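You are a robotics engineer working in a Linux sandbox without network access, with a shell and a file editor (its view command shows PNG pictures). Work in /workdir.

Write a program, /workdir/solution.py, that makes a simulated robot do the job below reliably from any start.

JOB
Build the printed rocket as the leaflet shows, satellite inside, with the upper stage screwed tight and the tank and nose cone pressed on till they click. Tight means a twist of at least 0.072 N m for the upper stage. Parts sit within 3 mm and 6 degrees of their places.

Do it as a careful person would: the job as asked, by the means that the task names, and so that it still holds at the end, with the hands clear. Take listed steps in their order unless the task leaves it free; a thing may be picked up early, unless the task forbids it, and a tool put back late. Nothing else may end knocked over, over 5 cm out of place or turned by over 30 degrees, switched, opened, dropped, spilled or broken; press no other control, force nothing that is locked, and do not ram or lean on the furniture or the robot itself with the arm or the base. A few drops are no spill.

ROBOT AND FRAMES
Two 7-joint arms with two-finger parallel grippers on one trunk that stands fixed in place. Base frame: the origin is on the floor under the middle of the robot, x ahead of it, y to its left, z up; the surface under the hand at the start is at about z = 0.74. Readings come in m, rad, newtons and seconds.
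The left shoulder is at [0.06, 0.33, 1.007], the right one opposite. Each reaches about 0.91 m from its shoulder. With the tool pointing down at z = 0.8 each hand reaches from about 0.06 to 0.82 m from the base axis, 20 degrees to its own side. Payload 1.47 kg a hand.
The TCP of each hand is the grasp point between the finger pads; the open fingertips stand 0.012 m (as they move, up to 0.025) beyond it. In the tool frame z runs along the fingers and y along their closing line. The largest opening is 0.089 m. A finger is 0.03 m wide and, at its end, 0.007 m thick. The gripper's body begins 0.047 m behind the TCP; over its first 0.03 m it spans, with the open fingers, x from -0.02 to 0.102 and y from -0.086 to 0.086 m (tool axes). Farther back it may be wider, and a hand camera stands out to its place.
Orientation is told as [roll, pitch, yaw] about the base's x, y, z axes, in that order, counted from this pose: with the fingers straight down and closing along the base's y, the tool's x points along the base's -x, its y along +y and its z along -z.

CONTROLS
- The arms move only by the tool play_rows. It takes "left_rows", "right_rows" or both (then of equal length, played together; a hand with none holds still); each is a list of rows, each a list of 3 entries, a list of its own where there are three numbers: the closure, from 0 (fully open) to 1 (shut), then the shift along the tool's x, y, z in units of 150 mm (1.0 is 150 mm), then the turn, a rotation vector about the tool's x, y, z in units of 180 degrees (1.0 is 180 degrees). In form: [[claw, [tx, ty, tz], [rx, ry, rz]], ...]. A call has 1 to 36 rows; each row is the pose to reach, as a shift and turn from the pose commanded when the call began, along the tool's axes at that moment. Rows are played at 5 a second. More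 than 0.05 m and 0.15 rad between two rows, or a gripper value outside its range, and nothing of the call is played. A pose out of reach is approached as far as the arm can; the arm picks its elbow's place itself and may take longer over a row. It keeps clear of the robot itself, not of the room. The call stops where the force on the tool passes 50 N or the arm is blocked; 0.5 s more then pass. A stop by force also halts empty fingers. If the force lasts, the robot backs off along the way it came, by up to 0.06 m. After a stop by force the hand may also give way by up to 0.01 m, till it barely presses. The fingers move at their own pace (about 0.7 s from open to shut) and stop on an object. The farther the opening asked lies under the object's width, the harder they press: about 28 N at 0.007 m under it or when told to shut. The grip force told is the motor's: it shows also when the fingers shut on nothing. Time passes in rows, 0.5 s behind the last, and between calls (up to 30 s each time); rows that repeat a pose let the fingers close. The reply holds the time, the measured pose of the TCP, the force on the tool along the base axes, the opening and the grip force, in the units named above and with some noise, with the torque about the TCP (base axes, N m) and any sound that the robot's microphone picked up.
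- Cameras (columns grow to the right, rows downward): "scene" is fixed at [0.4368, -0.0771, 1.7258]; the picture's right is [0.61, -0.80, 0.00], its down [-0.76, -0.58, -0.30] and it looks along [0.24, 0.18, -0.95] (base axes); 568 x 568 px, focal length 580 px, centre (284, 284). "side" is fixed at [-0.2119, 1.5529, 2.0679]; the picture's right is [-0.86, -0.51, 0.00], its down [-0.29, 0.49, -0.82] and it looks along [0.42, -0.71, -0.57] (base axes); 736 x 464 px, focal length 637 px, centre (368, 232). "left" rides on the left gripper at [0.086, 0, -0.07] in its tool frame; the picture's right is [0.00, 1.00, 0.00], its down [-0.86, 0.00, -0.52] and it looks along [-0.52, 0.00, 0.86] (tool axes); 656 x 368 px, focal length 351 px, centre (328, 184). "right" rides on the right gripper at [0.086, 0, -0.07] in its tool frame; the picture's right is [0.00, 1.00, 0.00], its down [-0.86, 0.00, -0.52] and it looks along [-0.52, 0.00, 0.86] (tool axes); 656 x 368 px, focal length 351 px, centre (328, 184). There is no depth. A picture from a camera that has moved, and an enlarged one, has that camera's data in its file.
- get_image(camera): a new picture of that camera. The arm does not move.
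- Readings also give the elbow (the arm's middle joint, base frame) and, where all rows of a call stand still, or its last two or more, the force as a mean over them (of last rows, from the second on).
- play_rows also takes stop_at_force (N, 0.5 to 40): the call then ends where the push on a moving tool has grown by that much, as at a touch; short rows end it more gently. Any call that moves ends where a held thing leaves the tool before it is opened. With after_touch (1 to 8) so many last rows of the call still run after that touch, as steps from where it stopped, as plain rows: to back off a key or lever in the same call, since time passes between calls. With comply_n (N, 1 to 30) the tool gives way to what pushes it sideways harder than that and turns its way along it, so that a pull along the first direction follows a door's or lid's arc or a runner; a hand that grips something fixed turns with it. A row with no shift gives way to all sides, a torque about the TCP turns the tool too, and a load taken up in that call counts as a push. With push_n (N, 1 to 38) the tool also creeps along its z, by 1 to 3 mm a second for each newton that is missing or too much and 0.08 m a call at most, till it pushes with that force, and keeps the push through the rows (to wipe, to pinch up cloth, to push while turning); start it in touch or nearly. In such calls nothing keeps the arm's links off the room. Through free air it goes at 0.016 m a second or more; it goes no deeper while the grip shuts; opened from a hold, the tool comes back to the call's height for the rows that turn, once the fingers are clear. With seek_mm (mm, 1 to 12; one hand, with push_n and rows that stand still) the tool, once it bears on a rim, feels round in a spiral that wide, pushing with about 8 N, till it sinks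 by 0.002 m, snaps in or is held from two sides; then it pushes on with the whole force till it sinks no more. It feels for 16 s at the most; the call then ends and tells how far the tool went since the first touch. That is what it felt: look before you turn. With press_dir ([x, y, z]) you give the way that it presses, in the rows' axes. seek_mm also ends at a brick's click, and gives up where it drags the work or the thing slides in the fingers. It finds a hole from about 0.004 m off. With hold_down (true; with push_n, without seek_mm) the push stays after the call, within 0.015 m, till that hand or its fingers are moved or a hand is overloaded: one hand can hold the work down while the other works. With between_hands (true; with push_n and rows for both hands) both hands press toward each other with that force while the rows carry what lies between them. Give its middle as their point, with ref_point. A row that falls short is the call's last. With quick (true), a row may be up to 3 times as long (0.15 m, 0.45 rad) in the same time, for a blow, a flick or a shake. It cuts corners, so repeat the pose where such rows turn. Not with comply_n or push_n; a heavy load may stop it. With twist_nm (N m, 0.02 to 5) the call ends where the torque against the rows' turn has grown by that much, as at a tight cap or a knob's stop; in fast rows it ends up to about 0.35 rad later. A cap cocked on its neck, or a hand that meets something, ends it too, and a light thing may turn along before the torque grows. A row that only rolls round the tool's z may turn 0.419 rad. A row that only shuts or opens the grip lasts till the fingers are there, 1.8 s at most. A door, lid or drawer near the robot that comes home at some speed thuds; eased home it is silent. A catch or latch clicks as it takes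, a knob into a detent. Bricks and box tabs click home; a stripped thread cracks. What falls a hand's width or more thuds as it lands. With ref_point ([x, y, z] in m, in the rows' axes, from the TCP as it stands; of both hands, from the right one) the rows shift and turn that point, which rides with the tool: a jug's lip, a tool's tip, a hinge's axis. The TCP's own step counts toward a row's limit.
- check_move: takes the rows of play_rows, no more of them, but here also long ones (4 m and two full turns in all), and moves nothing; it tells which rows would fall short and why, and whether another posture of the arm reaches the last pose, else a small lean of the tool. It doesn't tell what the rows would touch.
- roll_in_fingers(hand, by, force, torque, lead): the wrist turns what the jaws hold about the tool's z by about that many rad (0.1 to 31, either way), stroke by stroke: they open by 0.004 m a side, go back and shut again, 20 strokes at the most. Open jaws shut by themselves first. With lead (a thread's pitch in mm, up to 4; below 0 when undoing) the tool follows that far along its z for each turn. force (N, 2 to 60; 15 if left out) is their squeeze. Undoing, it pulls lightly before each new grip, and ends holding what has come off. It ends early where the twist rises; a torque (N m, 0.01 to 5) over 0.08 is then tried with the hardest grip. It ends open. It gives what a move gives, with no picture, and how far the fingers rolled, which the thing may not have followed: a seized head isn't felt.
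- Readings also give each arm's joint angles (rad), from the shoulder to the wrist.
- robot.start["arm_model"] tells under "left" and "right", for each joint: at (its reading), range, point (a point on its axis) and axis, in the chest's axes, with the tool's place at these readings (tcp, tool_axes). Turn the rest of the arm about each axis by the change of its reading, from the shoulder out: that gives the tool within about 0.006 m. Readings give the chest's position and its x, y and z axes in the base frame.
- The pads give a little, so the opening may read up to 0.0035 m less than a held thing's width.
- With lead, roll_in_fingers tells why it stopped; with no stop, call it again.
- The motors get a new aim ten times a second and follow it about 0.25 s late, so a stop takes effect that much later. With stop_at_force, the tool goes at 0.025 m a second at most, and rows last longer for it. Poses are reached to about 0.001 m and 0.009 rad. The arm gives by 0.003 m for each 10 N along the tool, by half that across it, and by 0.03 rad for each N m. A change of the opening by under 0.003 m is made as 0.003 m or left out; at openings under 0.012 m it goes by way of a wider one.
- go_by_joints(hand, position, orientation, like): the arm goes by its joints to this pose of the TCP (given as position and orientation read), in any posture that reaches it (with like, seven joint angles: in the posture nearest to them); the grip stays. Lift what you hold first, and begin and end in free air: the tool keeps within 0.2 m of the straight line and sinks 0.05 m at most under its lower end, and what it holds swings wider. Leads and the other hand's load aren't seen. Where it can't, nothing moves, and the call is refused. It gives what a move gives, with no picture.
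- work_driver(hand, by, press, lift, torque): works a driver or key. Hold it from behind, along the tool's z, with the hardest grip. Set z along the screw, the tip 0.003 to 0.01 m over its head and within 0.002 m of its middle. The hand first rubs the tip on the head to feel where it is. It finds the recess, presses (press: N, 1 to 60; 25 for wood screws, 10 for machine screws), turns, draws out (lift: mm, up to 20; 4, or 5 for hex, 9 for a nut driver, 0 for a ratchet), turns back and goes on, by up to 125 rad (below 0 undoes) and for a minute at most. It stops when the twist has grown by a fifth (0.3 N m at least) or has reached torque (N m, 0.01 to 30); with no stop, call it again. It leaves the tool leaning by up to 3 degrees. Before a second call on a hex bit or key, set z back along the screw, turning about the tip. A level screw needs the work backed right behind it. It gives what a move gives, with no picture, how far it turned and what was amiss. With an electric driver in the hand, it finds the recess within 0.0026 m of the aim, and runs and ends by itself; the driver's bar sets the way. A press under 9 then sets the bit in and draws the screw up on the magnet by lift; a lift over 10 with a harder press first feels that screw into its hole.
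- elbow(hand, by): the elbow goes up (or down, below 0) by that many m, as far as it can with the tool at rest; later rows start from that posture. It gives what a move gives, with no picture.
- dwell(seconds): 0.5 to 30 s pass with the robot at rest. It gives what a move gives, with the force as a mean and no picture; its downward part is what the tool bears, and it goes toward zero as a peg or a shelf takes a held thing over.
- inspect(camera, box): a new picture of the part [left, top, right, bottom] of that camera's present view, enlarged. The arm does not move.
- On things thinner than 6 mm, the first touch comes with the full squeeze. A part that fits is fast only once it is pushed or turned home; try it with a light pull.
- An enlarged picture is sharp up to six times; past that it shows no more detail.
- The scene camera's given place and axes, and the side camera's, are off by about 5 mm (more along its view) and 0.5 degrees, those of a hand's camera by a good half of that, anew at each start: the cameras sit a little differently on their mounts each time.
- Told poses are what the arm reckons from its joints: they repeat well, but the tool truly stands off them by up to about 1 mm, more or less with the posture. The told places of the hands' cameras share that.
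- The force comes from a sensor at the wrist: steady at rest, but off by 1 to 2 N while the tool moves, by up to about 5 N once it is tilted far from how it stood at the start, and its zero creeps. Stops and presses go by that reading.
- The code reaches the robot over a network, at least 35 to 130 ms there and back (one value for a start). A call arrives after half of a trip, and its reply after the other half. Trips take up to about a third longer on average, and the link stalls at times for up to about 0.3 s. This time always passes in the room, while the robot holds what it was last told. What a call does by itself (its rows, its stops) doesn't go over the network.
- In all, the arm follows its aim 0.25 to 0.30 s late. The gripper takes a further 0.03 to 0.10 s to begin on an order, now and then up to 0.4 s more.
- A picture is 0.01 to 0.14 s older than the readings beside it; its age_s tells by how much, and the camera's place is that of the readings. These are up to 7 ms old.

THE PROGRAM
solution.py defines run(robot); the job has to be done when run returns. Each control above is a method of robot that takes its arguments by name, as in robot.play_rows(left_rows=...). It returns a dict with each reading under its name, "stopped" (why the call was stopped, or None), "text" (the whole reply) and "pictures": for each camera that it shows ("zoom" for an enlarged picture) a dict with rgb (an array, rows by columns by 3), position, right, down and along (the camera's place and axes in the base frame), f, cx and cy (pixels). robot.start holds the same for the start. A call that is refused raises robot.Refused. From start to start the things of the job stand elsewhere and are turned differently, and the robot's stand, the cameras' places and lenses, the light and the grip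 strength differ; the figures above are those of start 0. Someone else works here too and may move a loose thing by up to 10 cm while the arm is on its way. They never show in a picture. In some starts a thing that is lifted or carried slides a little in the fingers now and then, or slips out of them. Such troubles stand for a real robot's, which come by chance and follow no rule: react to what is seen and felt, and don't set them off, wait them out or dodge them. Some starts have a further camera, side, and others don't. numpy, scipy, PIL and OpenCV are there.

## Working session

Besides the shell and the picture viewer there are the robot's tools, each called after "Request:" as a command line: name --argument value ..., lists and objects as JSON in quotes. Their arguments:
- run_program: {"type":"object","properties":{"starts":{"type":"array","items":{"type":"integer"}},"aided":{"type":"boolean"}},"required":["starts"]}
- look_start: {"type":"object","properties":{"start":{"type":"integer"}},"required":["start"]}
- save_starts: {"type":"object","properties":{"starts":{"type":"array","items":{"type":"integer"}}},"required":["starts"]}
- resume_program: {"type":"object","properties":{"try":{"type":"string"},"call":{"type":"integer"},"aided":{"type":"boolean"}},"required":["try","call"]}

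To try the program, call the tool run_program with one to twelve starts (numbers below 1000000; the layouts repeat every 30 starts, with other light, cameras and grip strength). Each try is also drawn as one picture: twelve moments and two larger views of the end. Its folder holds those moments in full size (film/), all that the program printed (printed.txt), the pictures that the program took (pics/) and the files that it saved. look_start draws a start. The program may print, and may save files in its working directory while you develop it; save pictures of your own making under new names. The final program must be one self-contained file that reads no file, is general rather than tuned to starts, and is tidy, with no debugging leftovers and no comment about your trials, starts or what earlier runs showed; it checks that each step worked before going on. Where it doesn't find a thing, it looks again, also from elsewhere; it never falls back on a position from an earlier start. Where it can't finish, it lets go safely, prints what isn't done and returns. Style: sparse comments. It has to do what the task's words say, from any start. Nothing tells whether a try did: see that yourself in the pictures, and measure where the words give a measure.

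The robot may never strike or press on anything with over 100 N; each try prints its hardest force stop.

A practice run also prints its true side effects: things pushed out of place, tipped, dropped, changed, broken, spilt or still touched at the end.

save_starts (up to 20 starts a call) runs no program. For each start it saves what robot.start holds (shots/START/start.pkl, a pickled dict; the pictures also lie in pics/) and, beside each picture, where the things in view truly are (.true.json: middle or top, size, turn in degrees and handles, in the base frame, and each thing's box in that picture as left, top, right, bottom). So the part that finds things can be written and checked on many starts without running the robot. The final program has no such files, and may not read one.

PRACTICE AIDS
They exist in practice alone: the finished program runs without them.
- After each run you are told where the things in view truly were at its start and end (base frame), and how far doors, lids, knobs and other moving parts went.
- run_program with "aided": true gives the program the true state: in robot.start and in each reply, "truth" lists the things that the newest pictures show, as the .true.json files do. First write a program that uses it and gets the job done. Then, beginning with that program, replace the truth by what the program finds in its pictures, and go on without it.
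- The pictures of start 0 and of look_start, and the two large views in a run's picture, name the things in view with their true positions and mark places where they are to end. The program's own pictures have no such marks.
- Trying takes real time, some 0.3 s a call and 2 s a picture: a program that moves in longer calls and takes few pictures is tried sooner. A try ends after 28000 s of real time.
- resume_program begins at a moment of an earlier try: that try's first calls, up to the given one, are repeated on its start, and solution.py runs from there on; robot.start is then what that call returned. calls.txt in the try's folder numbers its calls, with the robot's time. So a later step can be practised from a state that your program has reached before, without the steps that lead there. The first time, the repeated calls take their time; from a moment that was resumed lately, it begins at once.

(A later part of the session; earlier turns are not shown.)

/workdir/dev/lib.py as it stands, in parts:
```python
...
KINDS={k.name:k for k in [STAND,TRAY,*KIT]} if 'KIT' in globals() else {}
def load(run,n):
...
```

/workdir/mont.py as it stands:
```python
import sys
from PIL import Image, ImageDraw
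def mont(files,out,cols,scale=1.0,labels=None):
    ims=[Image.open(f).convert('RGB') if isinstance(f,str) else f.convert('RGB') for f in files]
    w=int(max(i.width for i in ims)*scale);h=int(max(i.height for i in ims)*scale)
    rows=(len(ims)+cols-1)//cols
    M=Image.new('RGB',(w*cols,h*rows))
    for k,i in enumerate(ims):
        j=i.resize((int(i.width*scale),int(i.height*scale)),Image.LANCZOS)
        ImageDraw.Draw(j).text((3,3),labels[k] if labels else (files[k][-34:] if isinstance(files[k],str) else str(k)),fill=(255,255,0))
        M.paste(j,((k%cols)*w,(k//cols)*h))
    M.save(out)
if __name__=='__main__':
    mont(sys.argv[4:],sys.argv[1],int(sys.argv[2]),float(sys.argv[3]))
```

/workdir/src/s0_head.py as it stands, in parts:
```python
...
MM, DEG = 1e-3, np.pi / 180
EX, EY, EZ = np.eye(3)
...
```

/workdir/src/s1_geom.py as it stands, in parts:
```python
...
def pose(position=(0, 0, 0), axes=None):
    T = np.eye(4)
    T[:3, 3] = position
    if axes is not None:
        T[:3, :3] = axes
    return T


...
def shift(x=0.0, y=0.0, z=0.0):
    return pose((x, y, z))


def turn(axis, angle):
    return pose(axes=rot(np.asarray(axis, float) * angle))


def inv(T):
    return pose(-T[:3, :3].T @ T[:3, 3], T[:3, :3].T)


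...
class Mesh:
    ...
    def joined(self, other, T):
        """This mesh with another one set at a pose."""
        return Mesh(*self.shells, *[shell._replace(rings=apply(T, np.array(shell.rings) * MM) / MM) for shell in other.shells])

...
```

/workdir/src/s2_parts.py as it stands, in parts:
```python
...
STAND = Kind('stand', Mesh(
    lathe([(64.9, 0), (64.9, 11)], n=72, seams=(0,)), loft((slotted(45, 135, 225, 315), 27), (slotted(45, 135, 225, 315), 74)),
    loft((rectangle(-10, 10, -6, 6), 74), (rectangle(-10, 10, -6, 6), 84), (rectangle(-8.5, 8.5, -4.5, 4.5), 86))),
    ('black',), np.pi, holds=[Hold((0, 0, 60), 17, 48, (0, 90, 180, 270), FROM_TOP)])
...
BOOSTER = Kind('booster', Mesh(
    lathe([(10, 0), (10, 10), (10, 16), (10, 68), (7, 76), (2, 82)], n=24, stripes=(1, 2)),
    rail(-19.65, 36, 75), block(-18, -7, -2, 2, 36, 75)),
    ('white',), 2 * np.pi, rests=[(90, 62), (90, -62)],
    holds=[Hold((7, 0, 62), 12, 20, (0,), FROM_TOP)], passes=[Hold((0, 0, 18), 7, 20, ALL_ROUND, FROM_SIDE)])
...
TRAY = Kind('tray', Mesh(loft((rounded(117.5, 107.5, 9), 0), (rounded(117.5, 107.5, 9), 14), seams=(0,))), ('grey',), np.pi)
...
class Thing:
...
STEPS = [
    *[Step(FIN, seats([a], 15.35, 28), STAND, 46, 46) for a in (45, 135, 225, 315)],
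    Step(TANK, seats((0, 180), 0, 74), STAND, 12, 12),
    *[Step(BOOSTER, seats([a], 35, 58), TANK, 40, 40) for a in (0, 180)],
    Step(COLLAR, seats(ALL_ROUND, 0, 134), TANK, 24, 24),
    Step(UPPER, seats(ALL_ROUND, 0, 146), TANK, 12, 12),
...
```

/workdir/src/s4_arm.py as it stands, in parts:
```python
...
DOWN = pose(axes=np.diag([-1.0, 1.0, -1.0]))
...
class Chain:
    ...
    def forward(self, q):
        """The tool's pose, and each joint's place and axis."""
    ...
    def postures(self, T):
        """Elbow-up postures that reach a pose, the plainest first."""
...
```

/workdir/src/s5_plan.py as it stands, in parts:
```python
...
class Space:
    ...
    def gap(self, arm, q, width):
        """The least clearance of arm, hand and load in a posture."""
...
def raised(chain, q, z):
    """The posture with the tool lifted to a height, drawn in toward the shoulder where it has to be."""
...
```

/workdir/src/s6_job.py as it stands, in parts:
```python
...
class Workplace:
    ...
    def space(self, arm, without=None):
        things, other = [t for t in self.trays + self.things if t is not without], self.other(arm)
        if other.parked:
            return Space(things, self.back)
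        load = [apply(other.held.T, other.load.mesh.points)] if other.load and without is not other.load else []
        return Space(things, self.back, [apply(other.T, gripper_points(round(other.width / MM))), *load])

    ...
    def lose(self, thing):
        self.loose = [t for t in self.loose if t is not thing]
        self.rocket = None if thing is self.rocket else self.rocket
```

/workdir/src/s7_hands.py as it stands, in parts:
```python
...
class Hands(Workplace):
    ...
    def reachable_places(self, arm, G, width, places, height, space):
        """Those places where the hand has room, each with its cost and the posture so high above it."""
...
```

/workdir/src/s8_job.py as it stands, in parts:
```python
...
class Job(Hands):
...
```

```bash
cd /workdir; cat src/s6_job.py src/s7_hands.py src/s8_job.py
```

```text
# ---------------------------------------------------------------- the workplace

SEARCH_ORDER = (TANK, CONE, FIN, SATELLITE, UPPER, BOOSTER, COLLAR)


class Workplace:
    """Knows what is where, and moves the hands among it."""

    def __init__(self, robot):
        readings = dict(robot.start)
        self.arms = [Arm(robot, readings, name) for name in ('left', 'right')]
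        self.trays, self.loose, self.rocket, self.mounted = [], [], None, []
        self.back = 0.9
        self.scene_offset = np.zeros(3)

    def other(self, arm):
        return self.arms[arm is self.arms[0]]

    def nearer_arm(self, point):
        return self.arms[int(point[1] < 0)]

    @property
    def things(self):
        return self.loose + [self.rocket] if self.rocket else self.loose

    def space(self, arm, without=None):
        things, other = [t for t in self.trays + self.things if t is not without], self.other(arm)
        if other.parked:
            return Space(things, self.back)
        load = [apply(other.held.T, other.load.mesh.points)] if other.load and without is not other.load else []
        return Space(things, self.back, [apply(other.T, gripper_points(round(other.width / MM))), *load])

    def around(self, thing):
        """The things that may hide a thing from a camera."""
        near = self.things + [arm.held for arm in self.arms if arm.load]
        return [(t.mesh, t.T) for t in near if 1e-6 < norm(t.middle - thing.middle) < 0.25]

    # ------------------------------------------------------------ moving about

    def travel(self, arm, goal, without=None):
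        path = route(arm, goal, self.space(arm, without))
        if path is None:
            raise Setback('found no clear way')
        for q in path:
            if np.abs(q - arm.joints).max() < 0.3 and abs(q[2] - arm.joints[2]) < 0.1:
                reply = arm.glide(arm.chain.forward(q)[0])
            else:
                reply = arm.swing_to(q)
            if reply['stopped']:
                raise Setback(f'stopped on the way: {reply["stopped"]}')

    def park(self, arm):
        if not arm.parked:
            side = arm.chain.side
            self.travel(arm, next(arm.chain.postures(shift(0.33, 0.55 * side, 1.02) @ turn(EZ, -1.2 * side) @ DOWN)))
            arm.parked = True

    def view_from_above(self, arm, point, distance, avoid=()):
        """Brings a hand's camera over a point, from a side other than those to avoid; returns its picture."""
        self.park(self.other(arm))
        space, options = self.space(arm), []
        for yaw, pitch in product(range(0, 360, 30), (16, 0)):
            T = turn(EZ, yaw * DEG) @ DOWN @ turn(EY, pitch * DEG)
            camera = T @ arm.mount
            T[:3, 3] = point - distance * camera[:3, 2] - camera[:3, 3]
            q = next(arm.chain.postures(T), None)
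            if q is not None and all(apart(T, U)[1] > 1.0 for U in avoid):
                options.append((np.abs(q - arm.joints).max() + 3 * abs(q[2]) - pitch / 16, q))
        for _, q in sorted(options, key=lambda option: option[0]):
            if space.gap(arm, q, arm.width) > 0.03:
                self.travel(arm, q)
                return arm.look()
        raise Setback('found no place to look from')

    # ------------------------------------------------------------ finding things

    def scene(self, whole=None, point=None, radius=0.0):
        """The scene camera's picture, or a part of the whole one, enlarged."""
        if whole is None:
            picture = self.arms[0].call('get_image', camera='scene')['pictures']['scene']
        else:
            box = whole.window(point, radius)
            picture = self.arms[0].call('inspect', camera='scene', box=box)['pictures']['zoom']
        return View({**picture, 'position': picture['position'] + self.scene_offset})

    def missing(self):
        placed = [kind for kind, _ in self.mounted] + [t.kind for t in self.loose] + [arm.load for arm in self.arms]
        return {kind: KIT[kind] - placed.count(kind) for kind in SEARCH_ORDER if KIT[kind] > placed.count(kind)}

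    def gather(self, view, point, radius):
        """Adds the missing parts that a picture shows around a point."""
        area = point[0] - radius, min(point[0] + radius, self.back + 0.01), point[1] - radius, point[1] + radius
        self.loose += detect(view, self.missing(), area, Space(self.trays, self.back).floor, self.things)

    def survey(self):
        """Finds everything anew in the scene camera, with the arms out of its way."""
        for arm in self.arms:
            self.park(arm)
        whole, area = self.scene(), (0.25, 0.9, -0.55, 0.55)
        self.trays = detect(whole, {TRAY: 2}, area, lambda point: TABLE) or self.trays
        if self.rocket is None:
            self.find_rocket(whole, area)
        if self.trays and not self.mounted:
            self.back = max(apply(t.T, t.mesh.vertices)[:, 0].max() for t in self.trays + [self.rocket] if t)
        self.loose = []
        tiles = [np.array([x, y, TABLE]) for x, y in product((0.41, 0.66), (0, 0.24, -0.24, 0.46, -0.46))]
        for point in [tray.middle for tray in self.trays] + tiles:
            if self.missing() and whole.shows(whole.project(point), -50):
                self.gather(self.scene(whole, point, 0.18), point, 0.14)

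    def find_rocket(self, whole, area):
        self.rocket = next(iter(detect(whole, {STAND: 1}, area, lambda point: TABLE)), None)

    def refind(self, view, thing, reach, level=1.0):
        """Brings a thing's pose up to date if a picture shows it near the known one."""
        others = self.around(thing)
        for score, T in match(view, thing.mesh, [thing.T], reach, view.stain(thing.kind), others):
            seen = settle(view, thing.kind, T, others, level, thing.mesh)
            if seen.quality > 0.5:
                thing.T, thing.quality = seen.T, seen.quality
                return True
        return False

    def find(self, kind):
        """A loose part of this kind: one that stands, and the nearest, first."""
        places = [t.middle for t in self.trays]
        places += [np.array([x, y, TABLE]) for x, y in product((0.4, 0.62), (0.1, 0.3, -0.1, -0.3))]
        if not any(t.kind is kind for t in self.loose):
            self.survey()
        for place in places:
            arm, tried = self.nearer_arm(place), []
            for _ in range(2):
                known = [t for t in self.loose if t.kind is kind]
                if known:
                    return min(known, key=lambda t: (t.tilt > 0.5, t.middle[0]))
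                self.gather(self.view_from_above(arm, place, 0.28, tried), place, 0.16)
                tried.append(arm.T)
        raise Setback(f'found no {kind.name}')

    def lose(self, thing):
        self.loose = [t for t in self.loose if t is not thing]
        self.rocket = None if thing is self.rocket else self.rocket
# ---------------------------------------------------------------- taking hold

class Hands(Workplace):
    def plan_grasp(self, arms, thing, holds, usable, steepest=36 * DEG):
        """An arm, a grasp that is usable for what follows, and the posture from which the hand comes in."""
        for arm in arms:
            space, whole = self.space(arm, thing), self.space(arm)
            for grasp in grasps(arm, thing, holds, space, steepest)[:60]:
                T = thing.T @ grasp.G
                back = next((b for b in np.arange(0.04, 0.11, 0.01) if min(
                    *whole.hand_gaps(T @ shift(z=-b), grasp.opening),
                    Space([thing], 9).hand_gaps(T @ shift(z=-b), 0.0)[0]) > 12 * MM), None)
                q = None if back is None else arm.chain.reaches(T @ shift(z=-back), T, shift(z=0.025) @ T)
                if q is not None and whole.gap(arm, q, grasp.opening) > 8 * MM and usable(arm, grasp):
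                    return arm, grasp, q
        raise Setback(f'found no way to take the {thing.kind.name}')

    def pick(self, thing, holds, usable):
        """Grips a thing that rests on the table or in a tray and lifts it clear; returns the arm."""
        arm, looked = self.nearer_arm(thing.middle), False
        for _ in range(5):
            arm, grasp, q = self.plan_grasp([arm, self.other(arm)], thing, holds, usable)
            distance, angle = apart(arm.chain.forward(q)[0], arm.T)
            if looked and distance < 15 * MM and angle < 15 * DEG:
                break
            self.park(self.other(arm))
            arm.set_width(grasp.opening)
            self.travel(arm, q)
            view, looked = arm.look(), True
            if not self.refind(view, thing, 10 * MM, 1.0 if arm.calibrated else 4.0):
                self.lose(thing)
                raise Setback(f'the {thing.kind.name} is no longer where it was')
            for near in self.loose:
                if near is not thing and norm(near.middle - thing.middle) < 0.1 and view.shows(view.project(near.middle), 40):
                    self.refind(view, near, 8 * MM)
        else:
            raise Setback(f'the {thing.kind.name} keeps moving')
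        self.lose(thing)
        self.grip(arm, thing, grasp)
        space = self.space(arm)
        lift = next((h for h in np.arange(0.02, 0.09, 0.01) if space.load_gap(thing.mesh, shift(z=h) @ thing.T) > 12 * MM), 0.09)
        arm.glide(shift(z=lift) @ arm.aim, step=0.012)
        return arm

    def grip(self, arm, thing, grasp):
        """Comes in from the hovering pose, feeling for anything in the way, and shuts the fingers."""
        target = thing.T @ grasp.G
        if abs(arm.width - grasp.opening) > 3 * MM:
            arm.set_width(grasp.opening)
        hover = target @ shift(z=apply(inv(target), arm.T[:3, 3])[2])
        if apart(hover, arm.T)[0] > 2 * MM or apart(hover, arm.T)[1] > 2 * DEG:
            arm.glide(hover)
        arm.glide(target, step=5 * MM, stop_at_force=5)
        if apply(inv(target), arm.T[:3, 3])[2] > -3 * MM:
            arm.set_width(0)
            if abs(arm.width - grasp.hold.width * MM) < min(4.5 * MM, 0.7 * grasp.hold.width * MM):
                off_centre = apply(inv(arm.T) @ thing.T, np.array(grasp.hold.point) * MM)[1]
                arm.load, arm.grip_width = thing.kind, arm.width
                arm.grasp = inv(thing.T) @ arm.T @ shift(y=off_centre)
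                return
            arm.set_width(grasp.opening)
        arm.glide(hover)
        raise Setback(f'missed the {thing.kind.name}')

    def release(self, arm, back=0.05):
        arm.load = None
        arm.set_width(arm.grip_width + 12 * MM)
        arm.glide(arm.aim @ shift(z=-back))

    def measure_load(self, arm, view):
        """Finds how the load sits in the fingers; returns how well the picture bears that out."""
        held = arm.held
        others = self.around(held)
        fits = [fit(view, held.mesh, held.T, spread, arm.T[:3, :3], others, reach)
                for spread, reach in (((0.4, 0.4, 0.4, 0.5, 1, 1), 1.5 * MM), ((5, 0.5, 5, 1, 8, 3), 4 * MM))]
        firm, slid = [agreement(view, held.mesh, T, others).mean() for T in fits]
        T = fits[int(slid > firm + 0.04)]
        if not held.kind.period:
            T = pose(T[:3, 3]) @ swing(held.T[:3, 2], T[:3, 2]) @ pose(axes=held.T[:3, :3])
        arm.grasp = inv(T) @ arm.T
        return max(firm, slid)

    def reachable_places(self, arm, G, width, places, height, space):
        """Those places where the hand has room, each with its cost and the posture so high above it."""
        for place in places:
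            T = place @ G
            gap = min(space.hand_gaps(T, width + 12 * MM)) if place[2, 3] > TABLE else 0.02
            q = arm.chain.reaches(shift(z=height) @ T, T) if gap > 1 * MM else None
            if q is not None:
                yield (np.abs(q - arm.joints).max() + 3 * abs(q[2]) + 3 * ramp(abs(q[6]), 2.2, 3) + 20 * MM / gap), place, q

    def carry(self, arm, places, height):
        """Takes the load to so high above the most convenient of several places; returns that place."""
        options = list(self.reachable_places(arm, arm.grasp, arm.grip_width, places, height, self.space(arm)))
        if not options:
            raise Setback(f'cannot reach the place of the {arm.load.name}')
        _, place, q = min(options, key=lambda option: option[0])
        self.travel(arm, q)
        return place
# ---------------------------------------------------------------- the job

class Job(Hands):
    def locate_stand(self):
        """Measures the stand with a hand's camera, which also tells the scene camera's error."""
        rough = self.rocket.middle
        view = self.view_from_above(self.nearer_arm(rough), rough, 0.22)
        if not self.refind(view, self.rocket, 0.03, level=4):
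            self.lose(self.rocket)
            raise Setback('the stand is no longer where it was')
        moved = (self.rocket.middle - rough) * (1, 1, 0)
        self.scene_offset += moved
        self.back += moved[0]
        for thing in self.trays + self.loose:
            thing.T = pose(moved) @ thing.T

    def draw_stand_near(self):
        """Sets the stand where both hands reach it from above, turned so that the wrist can face every slot."""
        spot = np.array([0.39, 0.0, TABLE])
        yaw = bearing(spot - self.arms[0].chain.shoulder) + np.pi / 2
        arm = self.pick(self.rocket, STAND.holds, lambda arm, grasp: True)
        place = self.carry(arm, [pose(spot) @ turn(EZ, yaw + a) for a in (0, np.pi)], 0.02)
        arm.glide(shift(z=-6 * MM) @ place @ arm.grasp, step=3 * MM, stop_at_force=8)
        self.rocket = Thing(STAND, place)
        self.release(arm)
        return arm

    def calibrate(self, arm):
        """Finds where the hand's camera really sits, by looking at the stand from three sides."""
        self.park(self.other(arm))
        arm.correction, views, sightings = np.eye(4), [], []
        top = self.rocket.T[:3, 3] + EZ * 0.135
        outward = bearing(top - arm.chain.shoulder) + np.pi
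        postures = [next(arm.chain.postures(pose(top) @ turn(EZ, outward + a) @ DOWN)) for a in (-1.75, 0, 1.75)]
        if arm.width < 0.07:
            arm.set_width(OPEN)
        for q in sorted(postures, key=lambda q: -np.sign(arm.joints[6]) * q[6]):
            self.travel(arm, q)
            views.append(arm.look())
            if not self.refind(views[-1], self.rocket, 0.015, level=5):
                self.lose(self.rocket)
                raise Setback('the stand is no longer where it was')
            sightings.append(self.rocket.T)
        arm.correction, arm.calibrated = mount_error(views, sightings), True
        self.rocket.T = upright(views[-1].T @ arm.correction @ inv(views[-1].T) @ sightings[-1])

    def fetch(self, step):
        """Gets a part into a hand, upright; returns the arm."""
        thing = self.find(step.kind)
        places, space = [self.rocket.T @ seat for seat in step.seats], Space([self.rocket], 9)

        def usable(arm, grasp):
            return any(self.reachable_places(arm, grasp.G, grasp.hold.width * MM, places, (step.clear + 10) * MM, space))

        return self.pick(thing, step.kind.holds, usable)

    def sight(self, arm, step, seat):
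        """Measures the load and the rocket in one picture, so that the camera's errors cancel."""
        mouth = apply(self.rocket.T @ seat, (0, 0, step.entry * MM))
        view = arm.look((arm.held.middle + mouth) / 2, 0.05)
        quality = self.measure_load(arm, view)
        others = self.around(self.rocket)
        T = fit(view, self.rocket.mesh, self.rocket.T, (3, 3, 1, 0.2, 0.2, 2), others=others, reach=2 * MM)
        self.rocket.T = T
        return quality, agreement(view, self.rocket.mesh, T, others).mean()

    def height(self, arm, seat):
        """How far the load stands above its seat, in mm."""
        return (inv(self.rocket.T @ seat) @ arm.held.T)[2, 3] / MM

    def lower(self, arm, seat, height, **options):
        arm.glide(self.rocket.T @ seat @ shift(z=height * MM) @ arm.grasp, **options)
        return self.height(arm, seat)

    def enter(self, arm, step, seat):
        """Gets the load started in its slot or on its peg."""
        for attempt in range(4):
            self.sight(arm, step, seat)
            self.lower(arm, seat, step.clear + 4, step=3 * MM, stop_at_force=3)
            if step.clear > step.entry:
                self.lower(arm, seat, step.entry + 3, step=3 * MM, stop_at_force=3)
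            if self.lower(arm, seat, step.entry - 5, step=MM, stop_at_force=3) < step.entry - 2.5:
                return
            if attempt:
                arm.glide(arm.aim, rest=2, push_n=8, seek_mm=3, press_dir=list(-arm.T[2, :3]))
                if self.height(arm, seat) < step.entry - 2.5:
                    return
            self.lower(arm, seat, step.clear + 10, step=5 * MM)
        raise Setback(f'the {step.kind.name} does not go in')

    def approach(self, step):
        arm = self.fetch(step)
        seat = inv(self.rocket.T) @ self.carry(arm, [self.rocket.T @ seat for seat in step.seats], (step.clear + 10) * MM)
        return arm, seat

    def add(self, kind, seat):
        self.mounted.append((kind, seat))
        self.rocket.mesh = self.rocket.mesh.joined(kind.mesh, seat)

    def mount(self, step):
        arm, seat = self.approach(step)
        self.enter(arm, step, seat)
        self.lower(arm, seat, 3, step=4 * MM, stop_at_force=8)
        self.lower(arm, seat, -2, step=MM, stop_at_force=4)
        self.release(arm)
        self.add(step.kind, seat)
```

```bash
cd /workdir; cat dev/tail.py; cat dev/x3.py; cat dev/x1.py; cat build.py; cat dev/lib.py; cat tr.sh; ls runs/015_start3 runs/014_start3 | head -120; cat runs/015_start3/printed.txt | tail -30
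```

```text
# ---- debug tail
import pickle, time, functools, os
from PIL import Image
np.set_printoptions(precision=2, suppress=True, linewidth=220)
_D = dict(n=0, t=0.0, v=0, view=None, job=None)
def show(T):
    return f"{np.round(T[:3,3]*1e3,1)}{np.round(Rotation.from_matrix(T[:3,:3]).as_euler('ZYZ' if abs(T[2,2])<.97 else 'xyz',degrees=True),1)}"
def log(*a): print(f"[{_D['n']} {_D['t']:.0f}s]", *a, flush=True)
def trace(*a): print(f"[{_D['n']}]", *a, file=open('trace.txt', 'a'))
def overlay(view, items, others=()):
    im = np.ascontiguousarray((255*np.clip((view.rgb-4)/255*1.2,0,1)**.7).astype('uint8'))
    for it in items:
        mesh, T = it[:2]
        pts, n = view.outline(mesh, T, 35, others)
        if not len(pts): continue
        px = view.project(apply(T, pts)); slack = max(.7, .25*MM*view.scale(apply(T, mesh.middle)))
        off, clear = view.edges(px, n, slack)
        for p, o, c in zip(px, off, clear):
            cv2.circle(im, tuple(np.round(p*16).astype(int)), 7, (0,255,0) if abs(o)<slack and c>.2 else (255,0,255), -1, cv2.LINE_AA, 4)
        if len(it) > 2: cv2.putText(im, it[2], tuple(px.mean(0).astype(int)), 0, .4, (0,255,255))
    return im
def note(view, items, others=()):
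    if not hasattr(view, 'items'): view.items = []
    view.items += items
    Image.fromarray(overlay(view, view.items, others)).save(f'o{view.id:03d}.png')
_call = Arm.call
def call(self, control, **k):
    _D['n'] += 1
    r = _call(self, control, **k)
    _D['t'] = r.get('time', _D['t'])
    extra = [l for l in r['text'].split('\n') if l.strip() and not l.startswith(('time', 'left_', 'right_', 'chest')) and 'joints allow' not in l]
    if control not in ('get_image', 'inspect'):
        o = {a: b for a, b in k.items() if 'rows' not in a and a not in ('position', 'orientation', 'like', 'hand')}
        extra = [e for e in extra if e != r['stopped']]
        line = f"    {_D['n']} {_D['t']:.1f} {self.name[0]} {control[:4]} {o or ''} {show(self.T @ DOWN)} w{self.width*1e3:.1f} F{self.reading('ft_force')} q{self.joints} {(r['stopped'] or '')[:60]} {extra or ''}"
        open('trace.txt', 'a').write(line + '\n')
        if extra or (r['stopped'] and 'as much as was asked' not in r['stopped']): log('   ', control, (r['stopped'] or '')[:150], str(extra)[:300])
    return r
Arm.call = call
_vinit = View.__init__
def vinit(self, picture, *a, **k):
    _vinit(self, picture, *a, **k)
    self.id = _D['n']
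    j = _D['job']
    if j: pickle.dump(dict(picture=dict(picture), args=a[:1], arms=[(x.T, x.width, x.load and x.load.name, x.grasp) for x in j.arms], things=[(t.kind.name, t.T) for t in j.trays + j.things], mounted=[(k.name, T) for k, T in j.mounted]), open(f'v{self.id:03d}.pkl', 'wb'))
View.__init__ = vinit
_jinit = Job.__init__
def jinit(self, robot):
    _jinit(self, robot); _D['job'] = self
Job.__init__ = jinit
_identify, _detect = identify, detect
def identify(view, kind, *a):
    r = _identify(view, kind, *a); _D.setdefault('sc', []).append(f'{kind.name[:3]}{r[0]:.2f}'); return r
def detect(view, *a):
    t = time.process_time(); _D['sc'] = []; r = _detect(view, *a)
    log('detect', f'{time.process_time()-t:.1f}s', *[f'{x.kind.name[:3]}{x.quality:.2f}' for x in r]); open('trace.txt', 'a').write(' '.join(_D['sc']) + '\n')
    for x in r: open('trace.txt', 'a').write(f'      {x.kind.name} {x.quality:.2f} {np.round(x.middle*1e3,1)} {show(x.T)}\n')
    note(view, [(x.mesh, x.T, x.kind.name[:3]) for x in r]); return r
_refind = Job.refind
def refind(self, view, thing, *a, **k):
    m, T = thing.middle, thing.T
    r = _refind(self, view, thing, *a, **k)
    trace('refind', thing.kind.name, r and f'{thing.quality:.2f} moved {(thing.middle-m)*1e3} {apart(T,thing.T)[1]/DEG:.1f} {show(thing.T)}')
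    if not r: log('refind failed', thing.kind.name)
    note(view, [(thing.mesh, thing.T)], self.around(thing)); return r
Job.refind = refind
_ml = Job.measure_load
def measure_load(self, arm, view, *a, **k):
    G = arm.grasp; r = _ml(self, arm, view, *a, **k); d = to_twist(inv(arm.grasp) @ G)
    trace('load', arm.load.name, f'{r:.2f}', 'slid', (apply(inv(arm.grasp), arm.load.mesh.middle) - apply(inv(G), arm.load.mesh.middle))*1e3, d[3:]/DEG)
    note(view, [(arm.held.mesh, arm.held.T)], self.around(arm.held)); return r
Job.measure_load = measure_load
_me = mount_error
def mount_error(*a):
    r = _me(*a); t = to_twist(r); log('mount', t[:3]*1e3, t[3:]/DEG, *[show(v.T @ r @ inv(v.T) @ T) for v, T in zip(*a)]); return r

KINDS = {k.name: k for k in [STAND, TRAY, *KIT]}
def save(j, **more):
    st = dict(n=_D['n'], t=_D['t'], trays=[t.T for t in j.trays], loose=[(t.kind.name, t.T) for t in j.loose], rocket=j.rocket and j.rocket.T,
              mounted=[(k.name, T) for k, T in j.mounted], back=j.back, off=j.scene_offset, more=more, readings={k: v for k, v in j.arms[0].readings.items() if k not in ('pictures', 'truth')},
              arms=[{k: (v.name if k == 'load' and v else v) for k, v in vars(a).items() if k not in ('robot', 'readings', 'chain', 'lens')} for a in j.arms],
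              lens=[(a.lens.f, a.lens.centre, a.lens.size) for a in j.arms])
    pickle.dump(st, open(f"s{_D['n']:03d}.pkl", 'wb'))
def restore(robot):
    import base64
    st = pickle.loads(base64.b64decode(STATE))
    pics = {n: dict(position=np.zeros(3), right=EX, down=EY, along=EZ, f=f, cx=c[0] + .5, cy=c[1] + .5, rgb=np.zeros((*sz[::-1], 3))) for n, (f, c, sz) in zip(('left', 'right'), st['lens'])}
    robot.start = {**st['readings'], 'pictures': pics}
    j = Job(robot); _D['n'], _D['t'] = st['n'], st['t']
    j.trays = [Thing(TRAY, T) for T in st['trays']]; j.loose = [Thing(KINDS[k], T) for k, T in st['loose']]
    j.mounted = [(KINDS[k], T) for k, T in st['mounted']]; j.back, j.scene_offset = st['back'], st['off']
    if st['rocket'] is not None:
        j.rocket = Thing(STAND, st['rocket'])
        for k, T in j.mounted: j.rocket.mesh = j.rocket.mesh.joined(k.mesh, T)
    for a, d in zip(j.arms, st['arms']):
        vars(a).update(d); a.load = a.load and KINDS[a.load]
    return j, st['more']
_sight = Job.sight
def sight(self, arm, step, seat):
    T = self.rocket.T; look = arm.look; vs = []
    arm.look = lambda *a: vs.append(look(*a)) or vs[-1]
    try: r = _sight(self, arm, step, seat)
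    finally: del arm.look
    trace('sight', np.round(r, 2), 'rocket moved', show(inv(T) @ self.rocket.T), 'load at', show(inv(self.rocket.T @ seat) @ arm.held.T))
    for v in vs: v.items = []; note(v, [(arm.held.mesh, arm.held.T), (self.rocket.mesh, self.rocket.T)], [(arm.held.mesh, arm.held.T), (self.rocket.mesh, self.rocket.T)])
    return r
Job.sight = sight

_lower = Job.lower
def lower(self, arm, seat, height, **k):
    r = _lower(self, arm, seat, height, **k)
    trace('lower', height, show(inv(self.rocket.T @ seat) @ arm.held.T), 'F', arm.reading('ft_force')); return r
Job.lower = lower
def run(robot):
    j, m = restore(robot)
    for step in STEPS[5:8]:
        j.mount(step); save(j)
    step = STEPS[8]
    arm, seat = j.approach(step); save(j, seat=seat)
    j.sight(arm, step, seat)
    j.lower(arm, seat, 16, step=3 * MM, stop_at_force=3)
    log(j.lower(arm, seat, 2, step=MM, stop_at_force=3)); save(j, seat=seat)
    for k in range(4):
        r = arm.call('roll_in_fingers', hand=arm.name, by=2 * np.pi, force=15, torque=0.06, lead=3); arm.aim = arm.T
        log(j.height(arm, seat), arm.reading('ft_force'), arm.reading('moment'), arm.width)
        save(j, seat=seat)
def run(robot):
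    j = Job(robot)
    j.survey(); j.locate_stand()
    arm = j.draw_stand_near()
    for a in sorted(j.arms, key=lambda a: a is not arm): j.calibrate(a)
    save(j)
    step = STEPS[0]
    arm, seat = j.mount(step)
    save(j, seat=seat)
    log(j.sight(arm, step, seat), show(j.rocket.T), show(inv(j.rocket.T @ seat) @ arm.held.T))
    arm.glide(j.rocket.T @ seat @ shift(z=49 * MM) @ arm.grasp, step=4 * MM)
    log(show(inv(j.rocket.T @ seat) @ arm.held.T))
    log(j.sight(arm, step, seat), show(j.rocket.T), show(inv(j.rocket.T @ seat) @ arm.held.T))
    save(j, seat=seat)
    r = arm.glide(j.rocket.T @ seat @ shift(z=41 * MM) @ arm.grasp, step=1 * MM, stop_at_force=3)
    log(r['stopped'], show(inv(j.rocket.T @ seat) @ arm.held.T), arm.reading('ft_force'), list(r))
    log(j.sight(arm, step, seat), show(j.rocket.T), show(inv(j.rocket.T @ seat) @ arm.held.T))
    save(j, seat=seat)
import glob,sys,base64
parts=[open(f).read().strip('\n') for f in sorted(glob.glob('/workdir/src/s*.py'))]
for t in sys.argv[1:]:
    parts.append(f'STATE = {base64.b64encode(open(t,"rb").read())!r}' if t.endswith('.pkl') else open(f'/workdir/dev/{t}.py').read())
open('/workdir/solution.py','w').write('\n\n\n'.join(parts)+'\n')
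import glob,sys,os,pickle
sys.path.insert(0,'/workdir')
for _f in sorted(glob.glob('/workdir/src/s*.py')):
    if os.path.basename(_f)[1]<=os.environ.get('UPTO','9'): exec(compile(open(_f).read(),_f,'exec'))
from mont import mont
from PIL import Image
np.set_printoptions(precision=3,suppress=True,linewidth=200)
def overlay(view,items,up=1,others=(),crop=None):
    im=np.ascontiguousarray((255*np.clip((view.rgb-4)/255*1.2,0,1)**.7).astype('uint8'))
    im=cv2.resize(im,None,fx=up,fy=up,interpolation=cv2.INTER_CUBIC)
    for it in items:
        mesh,T=it[:2]
        pts,n=view.outline(mesh,T,45,others)
        if not len(pts): continue
        px=view.project(apply(T,pts)); slack=max(.7,.25*MM*view.scale(apply(T,mesh.middle)))
        off,clear=view.edges(px,n,slack)
        for p,o,c in zip(px,off,clear):
            cv2.circle(im,tuple(np.round(((p+.5)*up-.5)*16).astype(int)),9,(0,255,0) if abs(o)<slack and c>.2 else (255,0,255),-1,cv2.LINE_AA,4)
        if len(it)>2: cv2.putText(im,it[2],tuple((px.mean(0)*up).astype(int)),0,.4,(0,255,255))
    return Image.fromarray(im)
def rectify(v,T,ax,a,b,res=.1):
    A,B=np.meshgrid(np.arange(*a,res),np.arange(*b,res)); P=np.zeros(A.shape+(3,)); P[...,ax[0]]=A*MM; P[...,ax[1]]=B*MM
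    im=cv2.remap(v.rgb,v.project(apply(T,P)).astype(np.float32),None,cv2.INTER_CUBIC); im=np.ascontiguousarray((255*np.clip(im/255.,0,1)**.6).astype('uint8'))
    for x in range(int(a[0]),int(a[1]),5):
        u=int((x-a[0])/res); cv2.line(im,(u,0),(u,1000),(0,120,255),1); cv2.putText(im,str(x),(u,12),0,.35,(255,255,255))
    for x in range(int(b[0]),int(b[1]),5):
        u=int((x-b[0])/res); cv2.line(im,(0,u),(1000,u),(0,120,255),1); cv2.putText(im,str(x),(0,u),0,.35,(255,255,255))
    return Image.fromarray(im)
def show(T):
    return f"{np.round(T[:3,3]*1e3,2)} {np.round(Rotation.from_matrix(T[:3,:3]).as_euler('ZYZ' if T[2,2]<.99 else 'xyz',degrees=True),2)}"
KINDS={k.name:k for k in [STAND,TRAY,*KIT]} if 'KIT' in globals() else {}
def load(run,n):
    import glob as _g
    d=pickle.load(open(_g.glob(f'/workdir/runs/{run}/v{n:03d}.pkl')[0],'rb'))
    v=View(d['picture'],*d['args'])
    arm=min(d['arms'],key=lambda a:norm(a[0][:3,3]-v.T[:3,3]))
    if norm(arm[0][:3,3]-v.T[:3,3])<.2: v.blockers=[(finger_mesh(round(arm[1]/MM)),arm[0])]
    v.arm=arm; v.things=[Thing(KINDS[k],T) for k,T in d['things']]
    return v
#!/bin/bash
# tr.sh RUN FROM TO : compact trace between call numbers
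awk -v a=$2 -v b=$3 '{n=$1; gsub(/[][]/,"",n); if (n ~ /^[0-9]+$/) {c=n+0} if (c>=a && c<=b && n ~ /^[0-9]+$/) print}' /workdir/runs/$1/trace.txt | sed "s/ q\[[^]]*\]//; s/'stop_at_force'/saf/; s/  */ /g; s/stopped in row/STOP/; s/(left hand): //; s/(right hand): //; s/the force on the tool changed.*//" | cut -c1-${4:-190}
runs/014_start3:
calls.txt
film
film.png
o037.png
o043.png
o047.png
o056.png
o064.png
o073.png
o081.png
o090.png
o097.png
o107.png
o114.png
pics
printed.txt
s053.pkl
s070.pkl
s087.pkl
s103.pkl
s113.pkl
s116.pkl
s123.pkl
solution.py
trace.txt
v037.pkl
v043.pkl
v047.pkl
v056.pkl
v064.pkl
v073.pkl
v081.pkl
v090.pkl
v097.pkl
v107.pkl
v114.pkl

runs/015_start3:
calls.txt
film
film.png
o128.png
o133.png
o142.png
pics
printed.txt
s139.pkl
solution.py
trace.txt
v128.pkl
v133.pkl
v142.pkl
Traceback (most recent call last):
  File "solution.py", line 1339, in run
    j.mount(step); save(j)
    ~~~~~~~^^^^^^
  File "solution.py", line 1209, in mount
    arm, seat = self.approach(step)
                ~~~~~~~~~~~~~^^^^^^
  File "solution.py", line 1201, in approach
    seat = inv(self.rocket.T) @ self.carry(arm, [self.rocket.T @ seat for seat in step.seats], (step.clear + 10) * MM)
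                                ~~~~~~~~~~^^^^^^^^^^^^^^^^^^^^^^^^^^^^^^^^^^^^^^^^^^^^^^^^^^^^^^^^^^^^^^^^^^^^^^^^^^^^
  File "solution.py", line 1105, in carry
    self.travel(arm, q)
    ~~~~~~~~~~~^^^^^^^^
  File "solution.py", line 906, in travel
    raise Setback('found no clear way')
<run_path>.Setback: found no clear way
```

```bash
cd /workdir; cat dev/t_plan.py; cat dev/t_det.py; ./tr.sh 015_start3 124 200 | cut -c1-220; nproc; free -g
```

```text
from lib import *
import time,os
os.chdir('/workdir')
from ls_true import things
NAME={'rocket stand':STAND,'rocket fin':FIN,'rocket booster':BOOSTER,'fuel tank':TANK,'rocket collar':COLLAR,'upper stage':UPPER,'model satellite':SATELLITE,'nose cone':CONE,'fin tray':TRAY,'rocket section tray':TRAY}
class R: pass
def world(s):
    out=[]
    for t in things(s):
        k=NAME.get(t['name'])
        if not k: continue
        yaw=t['yaw']*DEG+(np.pi/2 if k is TRAY else 0)
        T=pose(t['centre'])@turn(EZ,yaw)@turn(EY,t['tilt']*DEG)@pose(-k.mesh.middle)
        out.append(Thing(k,T))
    return out
if __name__=='__main__':
  for s in map(int,sys.argv[1:]):
    d=pickle.load(open(f'shots/{s}/start.pkl','rb')); r=R(); r.start=d
    A={h:Arm(r,d,h) for h in('left','right')}
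    W=world(s); back=max([t.middle[0]+.12 for t in W if t.kind is TRAY]+[t.middle[0]+.03 for t in W if t.kind is BOOSTER]+[t.middle[0]+.065 for t in W if t.kind is STAND]+[t.middle[0]+.2 for t in W if t.kind is SATELLITE])
    row=[]; t0=time.time()
    for k in [STAND,*KIT]:
        for th in sorted([t for t in W if t.kind is k],key=lambda t:t.middle[0]):
            W.remove(th); sp=Space(W,back); arm=A['left' if th.middle[1]>0 else 'right']
            gs=grasps(arm,th,k.holds if th.tilt<.5 else k.passes,sp)
            for i,g in enumerate(gs):
                T=th.T@g.G; q=arm.chain.reaches(T@shift(z=-.06),T,shift(z=.03)@T)
                if q is not None: break
            else: row.append(f'{k.name}:NONE({len(gs)})'); continue
            row.append(f'{k.name[:3]}{"L" if th.tilt>.5 else ""}:{angle_between(T[:3,2],-EZ)/DEG:.0f}/{sp.hand_gaps(T,g.opening)[0]*1e3:.0f}/{q[2]:.1f}')
    print(s,*row,round(time.time()-t0,1))
from lib import *
from t_plan import world
import time,lib
_id=identify; LOG=[]
def ident(view,kind,*a):
    r=_id(view,kind,*a); LOG.append((kind,r[0],r[1],r[1] and contrast(view,r[1],a[-1]))); return r
lib.identify=ident
def report(v,W,counts,area,floor,known=()):
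    LOG.clear(); t=time.time(); F=detect(v,counts,area,floor,known); t=time.time()-t
    row=[]
    for k,sc,th,c in LOG:
        if th is None: row.append("-"); continue
        w=min([w for w in W if w.kind is k],key=lambda w:norm(w.middle-th.middle),default=None)
        ok=w is not None and norm((w.middle-th.middle)[:2])<.03
        dt=abs(w.tilt-th.tilt)/DEG if ok else 0
        dy=abs(wrap(bearing(w.T[:3,0])-bearing(th.T[:3,0]),k.period))/DEG if ok and k.period and w.tilt<.3 else 0
        row.append(f"{k.name[:3]}{'*' if ok else ''}{sc:.2f}/{c:.1f}{'' if th in F else '(no)'}"+(f'[tilt{dt:.0f}]' if dt>8 else '')+(f'[yaw{dy:.0f}]' if dy>5 else ''))
    bad=[r for r in row if r!='-' and (('*' not in r and float(r[3:].split('/')[0])>.62) or ('*' in r and (float(r[4:].split('/')[0])<.88 or '[' in r)))]
    print(f'  {t:.1f}s',len(F),*bad); return F
if __name__=='__main__':
  mode=sys.argv[1]
  for s in map(int,sys.argv[2:]):
    W=world(s); print('start',s)
    if mode=='scene':
        d=pickle.load(open(f'shots/{s}/start.pkl','rb')); v=View(d['pictures']['scene'])
        report(v,W,{TRAY:2,STAND:1},(.2,.9,-.55,.55),lambda p:TABLE)
    else:
        for n in ((4,5) if mode=='zoom' else (7,10)):
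            v=load(f'011_start{s}',n); c=v.ground(v.size/2,TABLE)
            report(v,W,{k:KIT[k] for k in SEARCH_ORDER},(c[0]-.14,c[0]+.14,c[1]-.13,c[1]+.13),lambda p:TABLE+.004)
 124 224.0 r play [389.2 -2.9 943.9][ -0.2 0.1 -164.9] w59.7 F[-0.2 0. -0.1] 
 125 226.5 r go_b [ 329.7 -550.7 1020.2][ 0. 0. 68.6] w59.7 F[ 0. -0.1 0. ] 
 126 227.5 l play [ 329.8 550.1 1019.8][ -0.1 -0.1 -68.8] w33.9 F[ 0. 0.1 -0.3] 
 127 232.9 l go_b [759.5 230.9 869.7][0.1 0. 0. ] w33.9 F[-0.3 0. -0.4] 
[128] refind booster 0.62 moved [-0.17 -0.87 0.34] 0.1 [753.1 230. 744.9][-0. -0.2 0.2]
[128] refind booster 0.71 moved [-0.88 -1.67 0.75] 0.6 [752.6 319.1 745.3][ 0.1 -0.2 0.7]
 129 236.3 l play {saf: 5} [759.8 230.4 820.4][-0.2 -0.4 0.5] w33.9 F[-0.1 0.1 -0.4] 
 130 237.4 l play [759.8 230.2 820.3][-0.2 -0.4 0.5] w19.9 F[ 0. 0.2 -0.3] 
 131 238.6 l play [759.8 230.2 839.8][-0.2 -0.3 0.5] w19.9 F[-0.2 0.4 -0.3] 
 132 241.1 l go_b [418.4 27.6 923.9][-0.3 -0.4 45.6] w19.9 F[ 0.5 -0.2 -0.2] 
[133] load booster 0.73 slid [0.1 0.24 0.61] [-0.21 0.03 -0.6 ]
[133] sight [0.73 0.78] rocket moved [-0.4 1.1 0.3][-0. 0.3 -0.8] load at [-0. -0.4 49.6][ 0.1 -0.2 1.2]
 134 243.0 l play {saf: 3} [418.1 28. 918.1][-0.3 -0.4 44.6] w19.9 F[-0.2 0.2 -0.4] 
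[134] lower 44 [ 0.1 0.2 43.8][ 0.1 -0.2 0.2] F [-0.2 0.2 -0.4]
 135 245.3 l play {saf: 3} [418.8 28.3 908.6][-0.3 -0.2 44.3] w19.9 F[-0.1 0. -0.5] 
[135] lower 35 [ 0.5 -0. 34.3][ 0.1 0. -0.1] F [-0.1 0. -0.5]
 136 247.5 l play {saf: 8} [418.2 27.5 877.5][-0.4 -0.3 44.3] w19.9 F[ 0.3 0.2 -0.2] 
[136] lower 3 [-0.3 -0.3 3.2][ 0. -0.1 -0.1] F [ 0.3 0.2 -0.2]
 137 249.6 l play {saf: 4} [418.4 27.8 874. ][-0.4 -0.2 44.3] w19.9 F[-0.2 0.4 0.1] STOP 6 
[137] lower -2 [-0. -0.2 -0.3][ 0. -0.1 -0.1] F [-0.2 0.4 0.1]
 138 250.6 l play [418.3 27.9 873.9][-0.4 -0.2 44.3] w31.6 F[-0.1 0.1 -0.4] 
 139 251.5 l play [417.4 28.4 923.4][-0.4 -0.2 44.3] w31.6 F[-0.2 0.2 -0.9] 
 140 252.9 l play [417.8 28.1 924.3][-0.4 -0.2 44.3] w34.7 F[ 0. 0.1 -0.4] 
 141 255.3 l go_b [758.9 319.1 870.4][-0.1 0. 0.8] w34.7 F[-0.3 0.1 -0.2] 
[142] refind booster 0.67 moved [ 0.41 1.6 -0.53] 0.4 [753.1 320.6 744.8][ 0. -0.2 0.3]
 143 258.4 l play {saf: 5} [759.6 321.3 819.8][0. 0. 0.4] w34.7 F[-0.3 0.1 -0.5] 
 144 259.5 l play [759.9 320.7 819.6][ 0. -0.1 0.4] w19.9 F[-0.2 0.1 -0.6] 
 145 260.5 l play [759.8 320.7 839.6][0. 0. 0.4] w19.9 F[ 0. 0.2 -0.9] 
2
               total        used        free      shared  buff/cache   available
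Mem:               3           0           3           0           0           3
Swap:              0           0           0
```

```bash
cd /workdir; cat > dev/off.py <<'EOF'
"""restore a saved job state offline"""
from lib import *
import base64, lib
def job(path):
    st = pickle.load(open(path,'rb'))
    class R: pass
    robot=R()
    pics = {n: dict(position=np.zeros(3), right=EX, down=EY, along=EZ, f=f, cx=c[0] + .5, cy=c[1] + .5, rgb=np.zeros((*sz[::-1], 3))) for n, (f, c, sz) in zip(('left', 'right'), st['lens'])}
    robot.start = {**st['readings'], 'pictures': pics}
    j = Job(robot)
    j.trays = [Thing(TRAY, T) for T in st['trays']]; j.loose = [Thing(KINDS[k], T) for k, T in st['loose']]
    j.mounted = [(KINDS[k], T) for k, T in st['mounted']]; j.back, j.scene_offset = st['back'], st['off']
    if st['rocket'] is not None:
        j.rocket = Thing(STAND, st['rocket'])
        for k, T in j.mounted: j.rocket.mesh = j.rocket.mesh.joined(k.mesh, T)
    for a, d in zip(j.arms, st['arms']):
        vars(a).update(d); a.load = a.load and KINDS[a.load]
    return j
EOF
tail -3 runs/015_start3/trace.txt
cd dev; cat > t2.py <<'EOF'
from off import *
j=job('/workdir/runs/015_start3/s139.pkl')
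a=j.arms[0]
b=[t for t in j.loose if t.kind is BOOSTER][0]; j.lose(b)
T=pose([.7598,.3207,.8396])@turn(EZ,.4*DEG)@DOWN
q=next(a.chain.postures(T)); print(q)
a.readings['left_joint angles']=q; a.readings['left_position']=T[:3,3]; a.readings['left_orientation']=[0,0,.007]; a.readings['left_width']=.02
a.load=BOOSTER; a.grip_width=.02; a.grasp=inv(shift(z=.02)@b.T)@T
step=STEPS[6]
sp=j.space(a)
opts=list(j.reachable_places(a,a.grasp,.02,[j.rocket.T@s for s in step.seats],.05,sp)); print(opts)
g=opts[0][2]
for z in (.86,.9,.93,.96,1.0,1.05):
    r1,r2=raised(a.chain,q,z),raised(a.chain,g,z)
    print(z,a.chain.forward(r1)[0][:3,3],a.chain.forward(r2)[0][:3,3],[round(sp.gap(a,x,.02)*1e3) for x in np.linspace(r1,r2,20)])
print([round(sp.gap(a,x,.02)*1e3,1) for x in np.linspace(raised(a.chain,g,1.0),g,20)])
EOF
python3 t2.py
```

```text
    143 258.4 l play {'stop_at_force': 5} [759.6 321.3 819.8][0.  0.  0.4] w34.7 F[-0.3  0.1 -0.5] q[-0.25  1.08  0.57  0.91 -0.52  1.26 -2.92]  
    144 259.5 l play  [759.9 320.7 819.6][ 0.  -0.1  0.4] w19.9 F[-0.2  0.1 -0.6] q[-0.25  1.08  0.57  0.91 -0.52  1.27 -2.92]  
    145 260.5 l play  [759.8 320.7 839.6][0.  0.  0.4] w19.9 F[ 0.   0.2 -0.9] q[-0.24  1.07  0.57  0.88 -0.52  1.31 -2.93]  
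[-0.253  1.074  0.6    0.876 -0.539  1.315 -2.923]
[(np.float64(7.828684768759686), array([[-0.711,  0.704,  0.   ,  0.363],
       [-0.704, -0.711,  0.002, -0.026],
       [ 0.001,  0.001,  1.   ,  0.798],
       [ 0.   ,  0.   ,  0.   ,  1.   ]]), array([ 0.881,  0.049,  0.   ,  2.116, -0.002,  0.976,  1.657]))]
0.86 [0.76  0.321 0.86 ] [ 0.359 -0.032  0.923] [42, 49, 55, 50, 67, 74, 78, 82, 86, 89, 93, 96, 88, 72, 54, 36, 20, 2, 1, 2]
0.9 [0.74  0.321 0.9  ] [ 0.359 -0.032  0.923] [82, 85, 87, 89, 91, 97, 98, 99, 101, 102, 103, 105, 80, 65, 49, 34, 16, 2, 1, 2]
0.93 [0.74  0.321 0.93 ] [ 0.359 -0.032  0.93 ] [103, 111, 116, 117, 119, 123, 123, 123, 123, 123, 123, 123, 88, 73, 58, 39, 17, 2, 0, 2]
0.96 [0.72  0.321 0.96 ] [ 0.359 -0.032  0.96 ] [134, 142, 143, 144, 144, 149, 149, 149, 149, 149, 150, 150, 150, 86, 69, 38, 21, 11, 4, 11]
1.0 [0.7   0.321 1.   ] [ 0.359 -0.032  1.   ] [171, 178, 182, 183, 183, 184, 187, 187, 187, 187, 188, 188, 188, 189, 189, 178, 41, 31, 31, 34]
1.05 [0.76  0.321 0.84 ] [ 0.359 -0.032  1.05 ] [21, 36, 51, 65, 78, 95, 107, 120, 132, 144, 155, 167, 178, 188, 198, 207, 204, 212, 219, 225]
[np.float64(33.9), np.float64(30.7), np.float64(27.7), np.float64(25.0), np.float64(22.5), np.float64(20.6), np.float64(19.3), np.float64(18.4), np.float64(17.8), np.float64(14.4), np.float64(10.4), np.float64(6.5), np.float64(3.0), np.float64(2.7), np.float64(2.3), np.float64(2.0), np.float64(2.1), np.float64(1.8), np.float64(1.6), np.float64(1.6)]
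```

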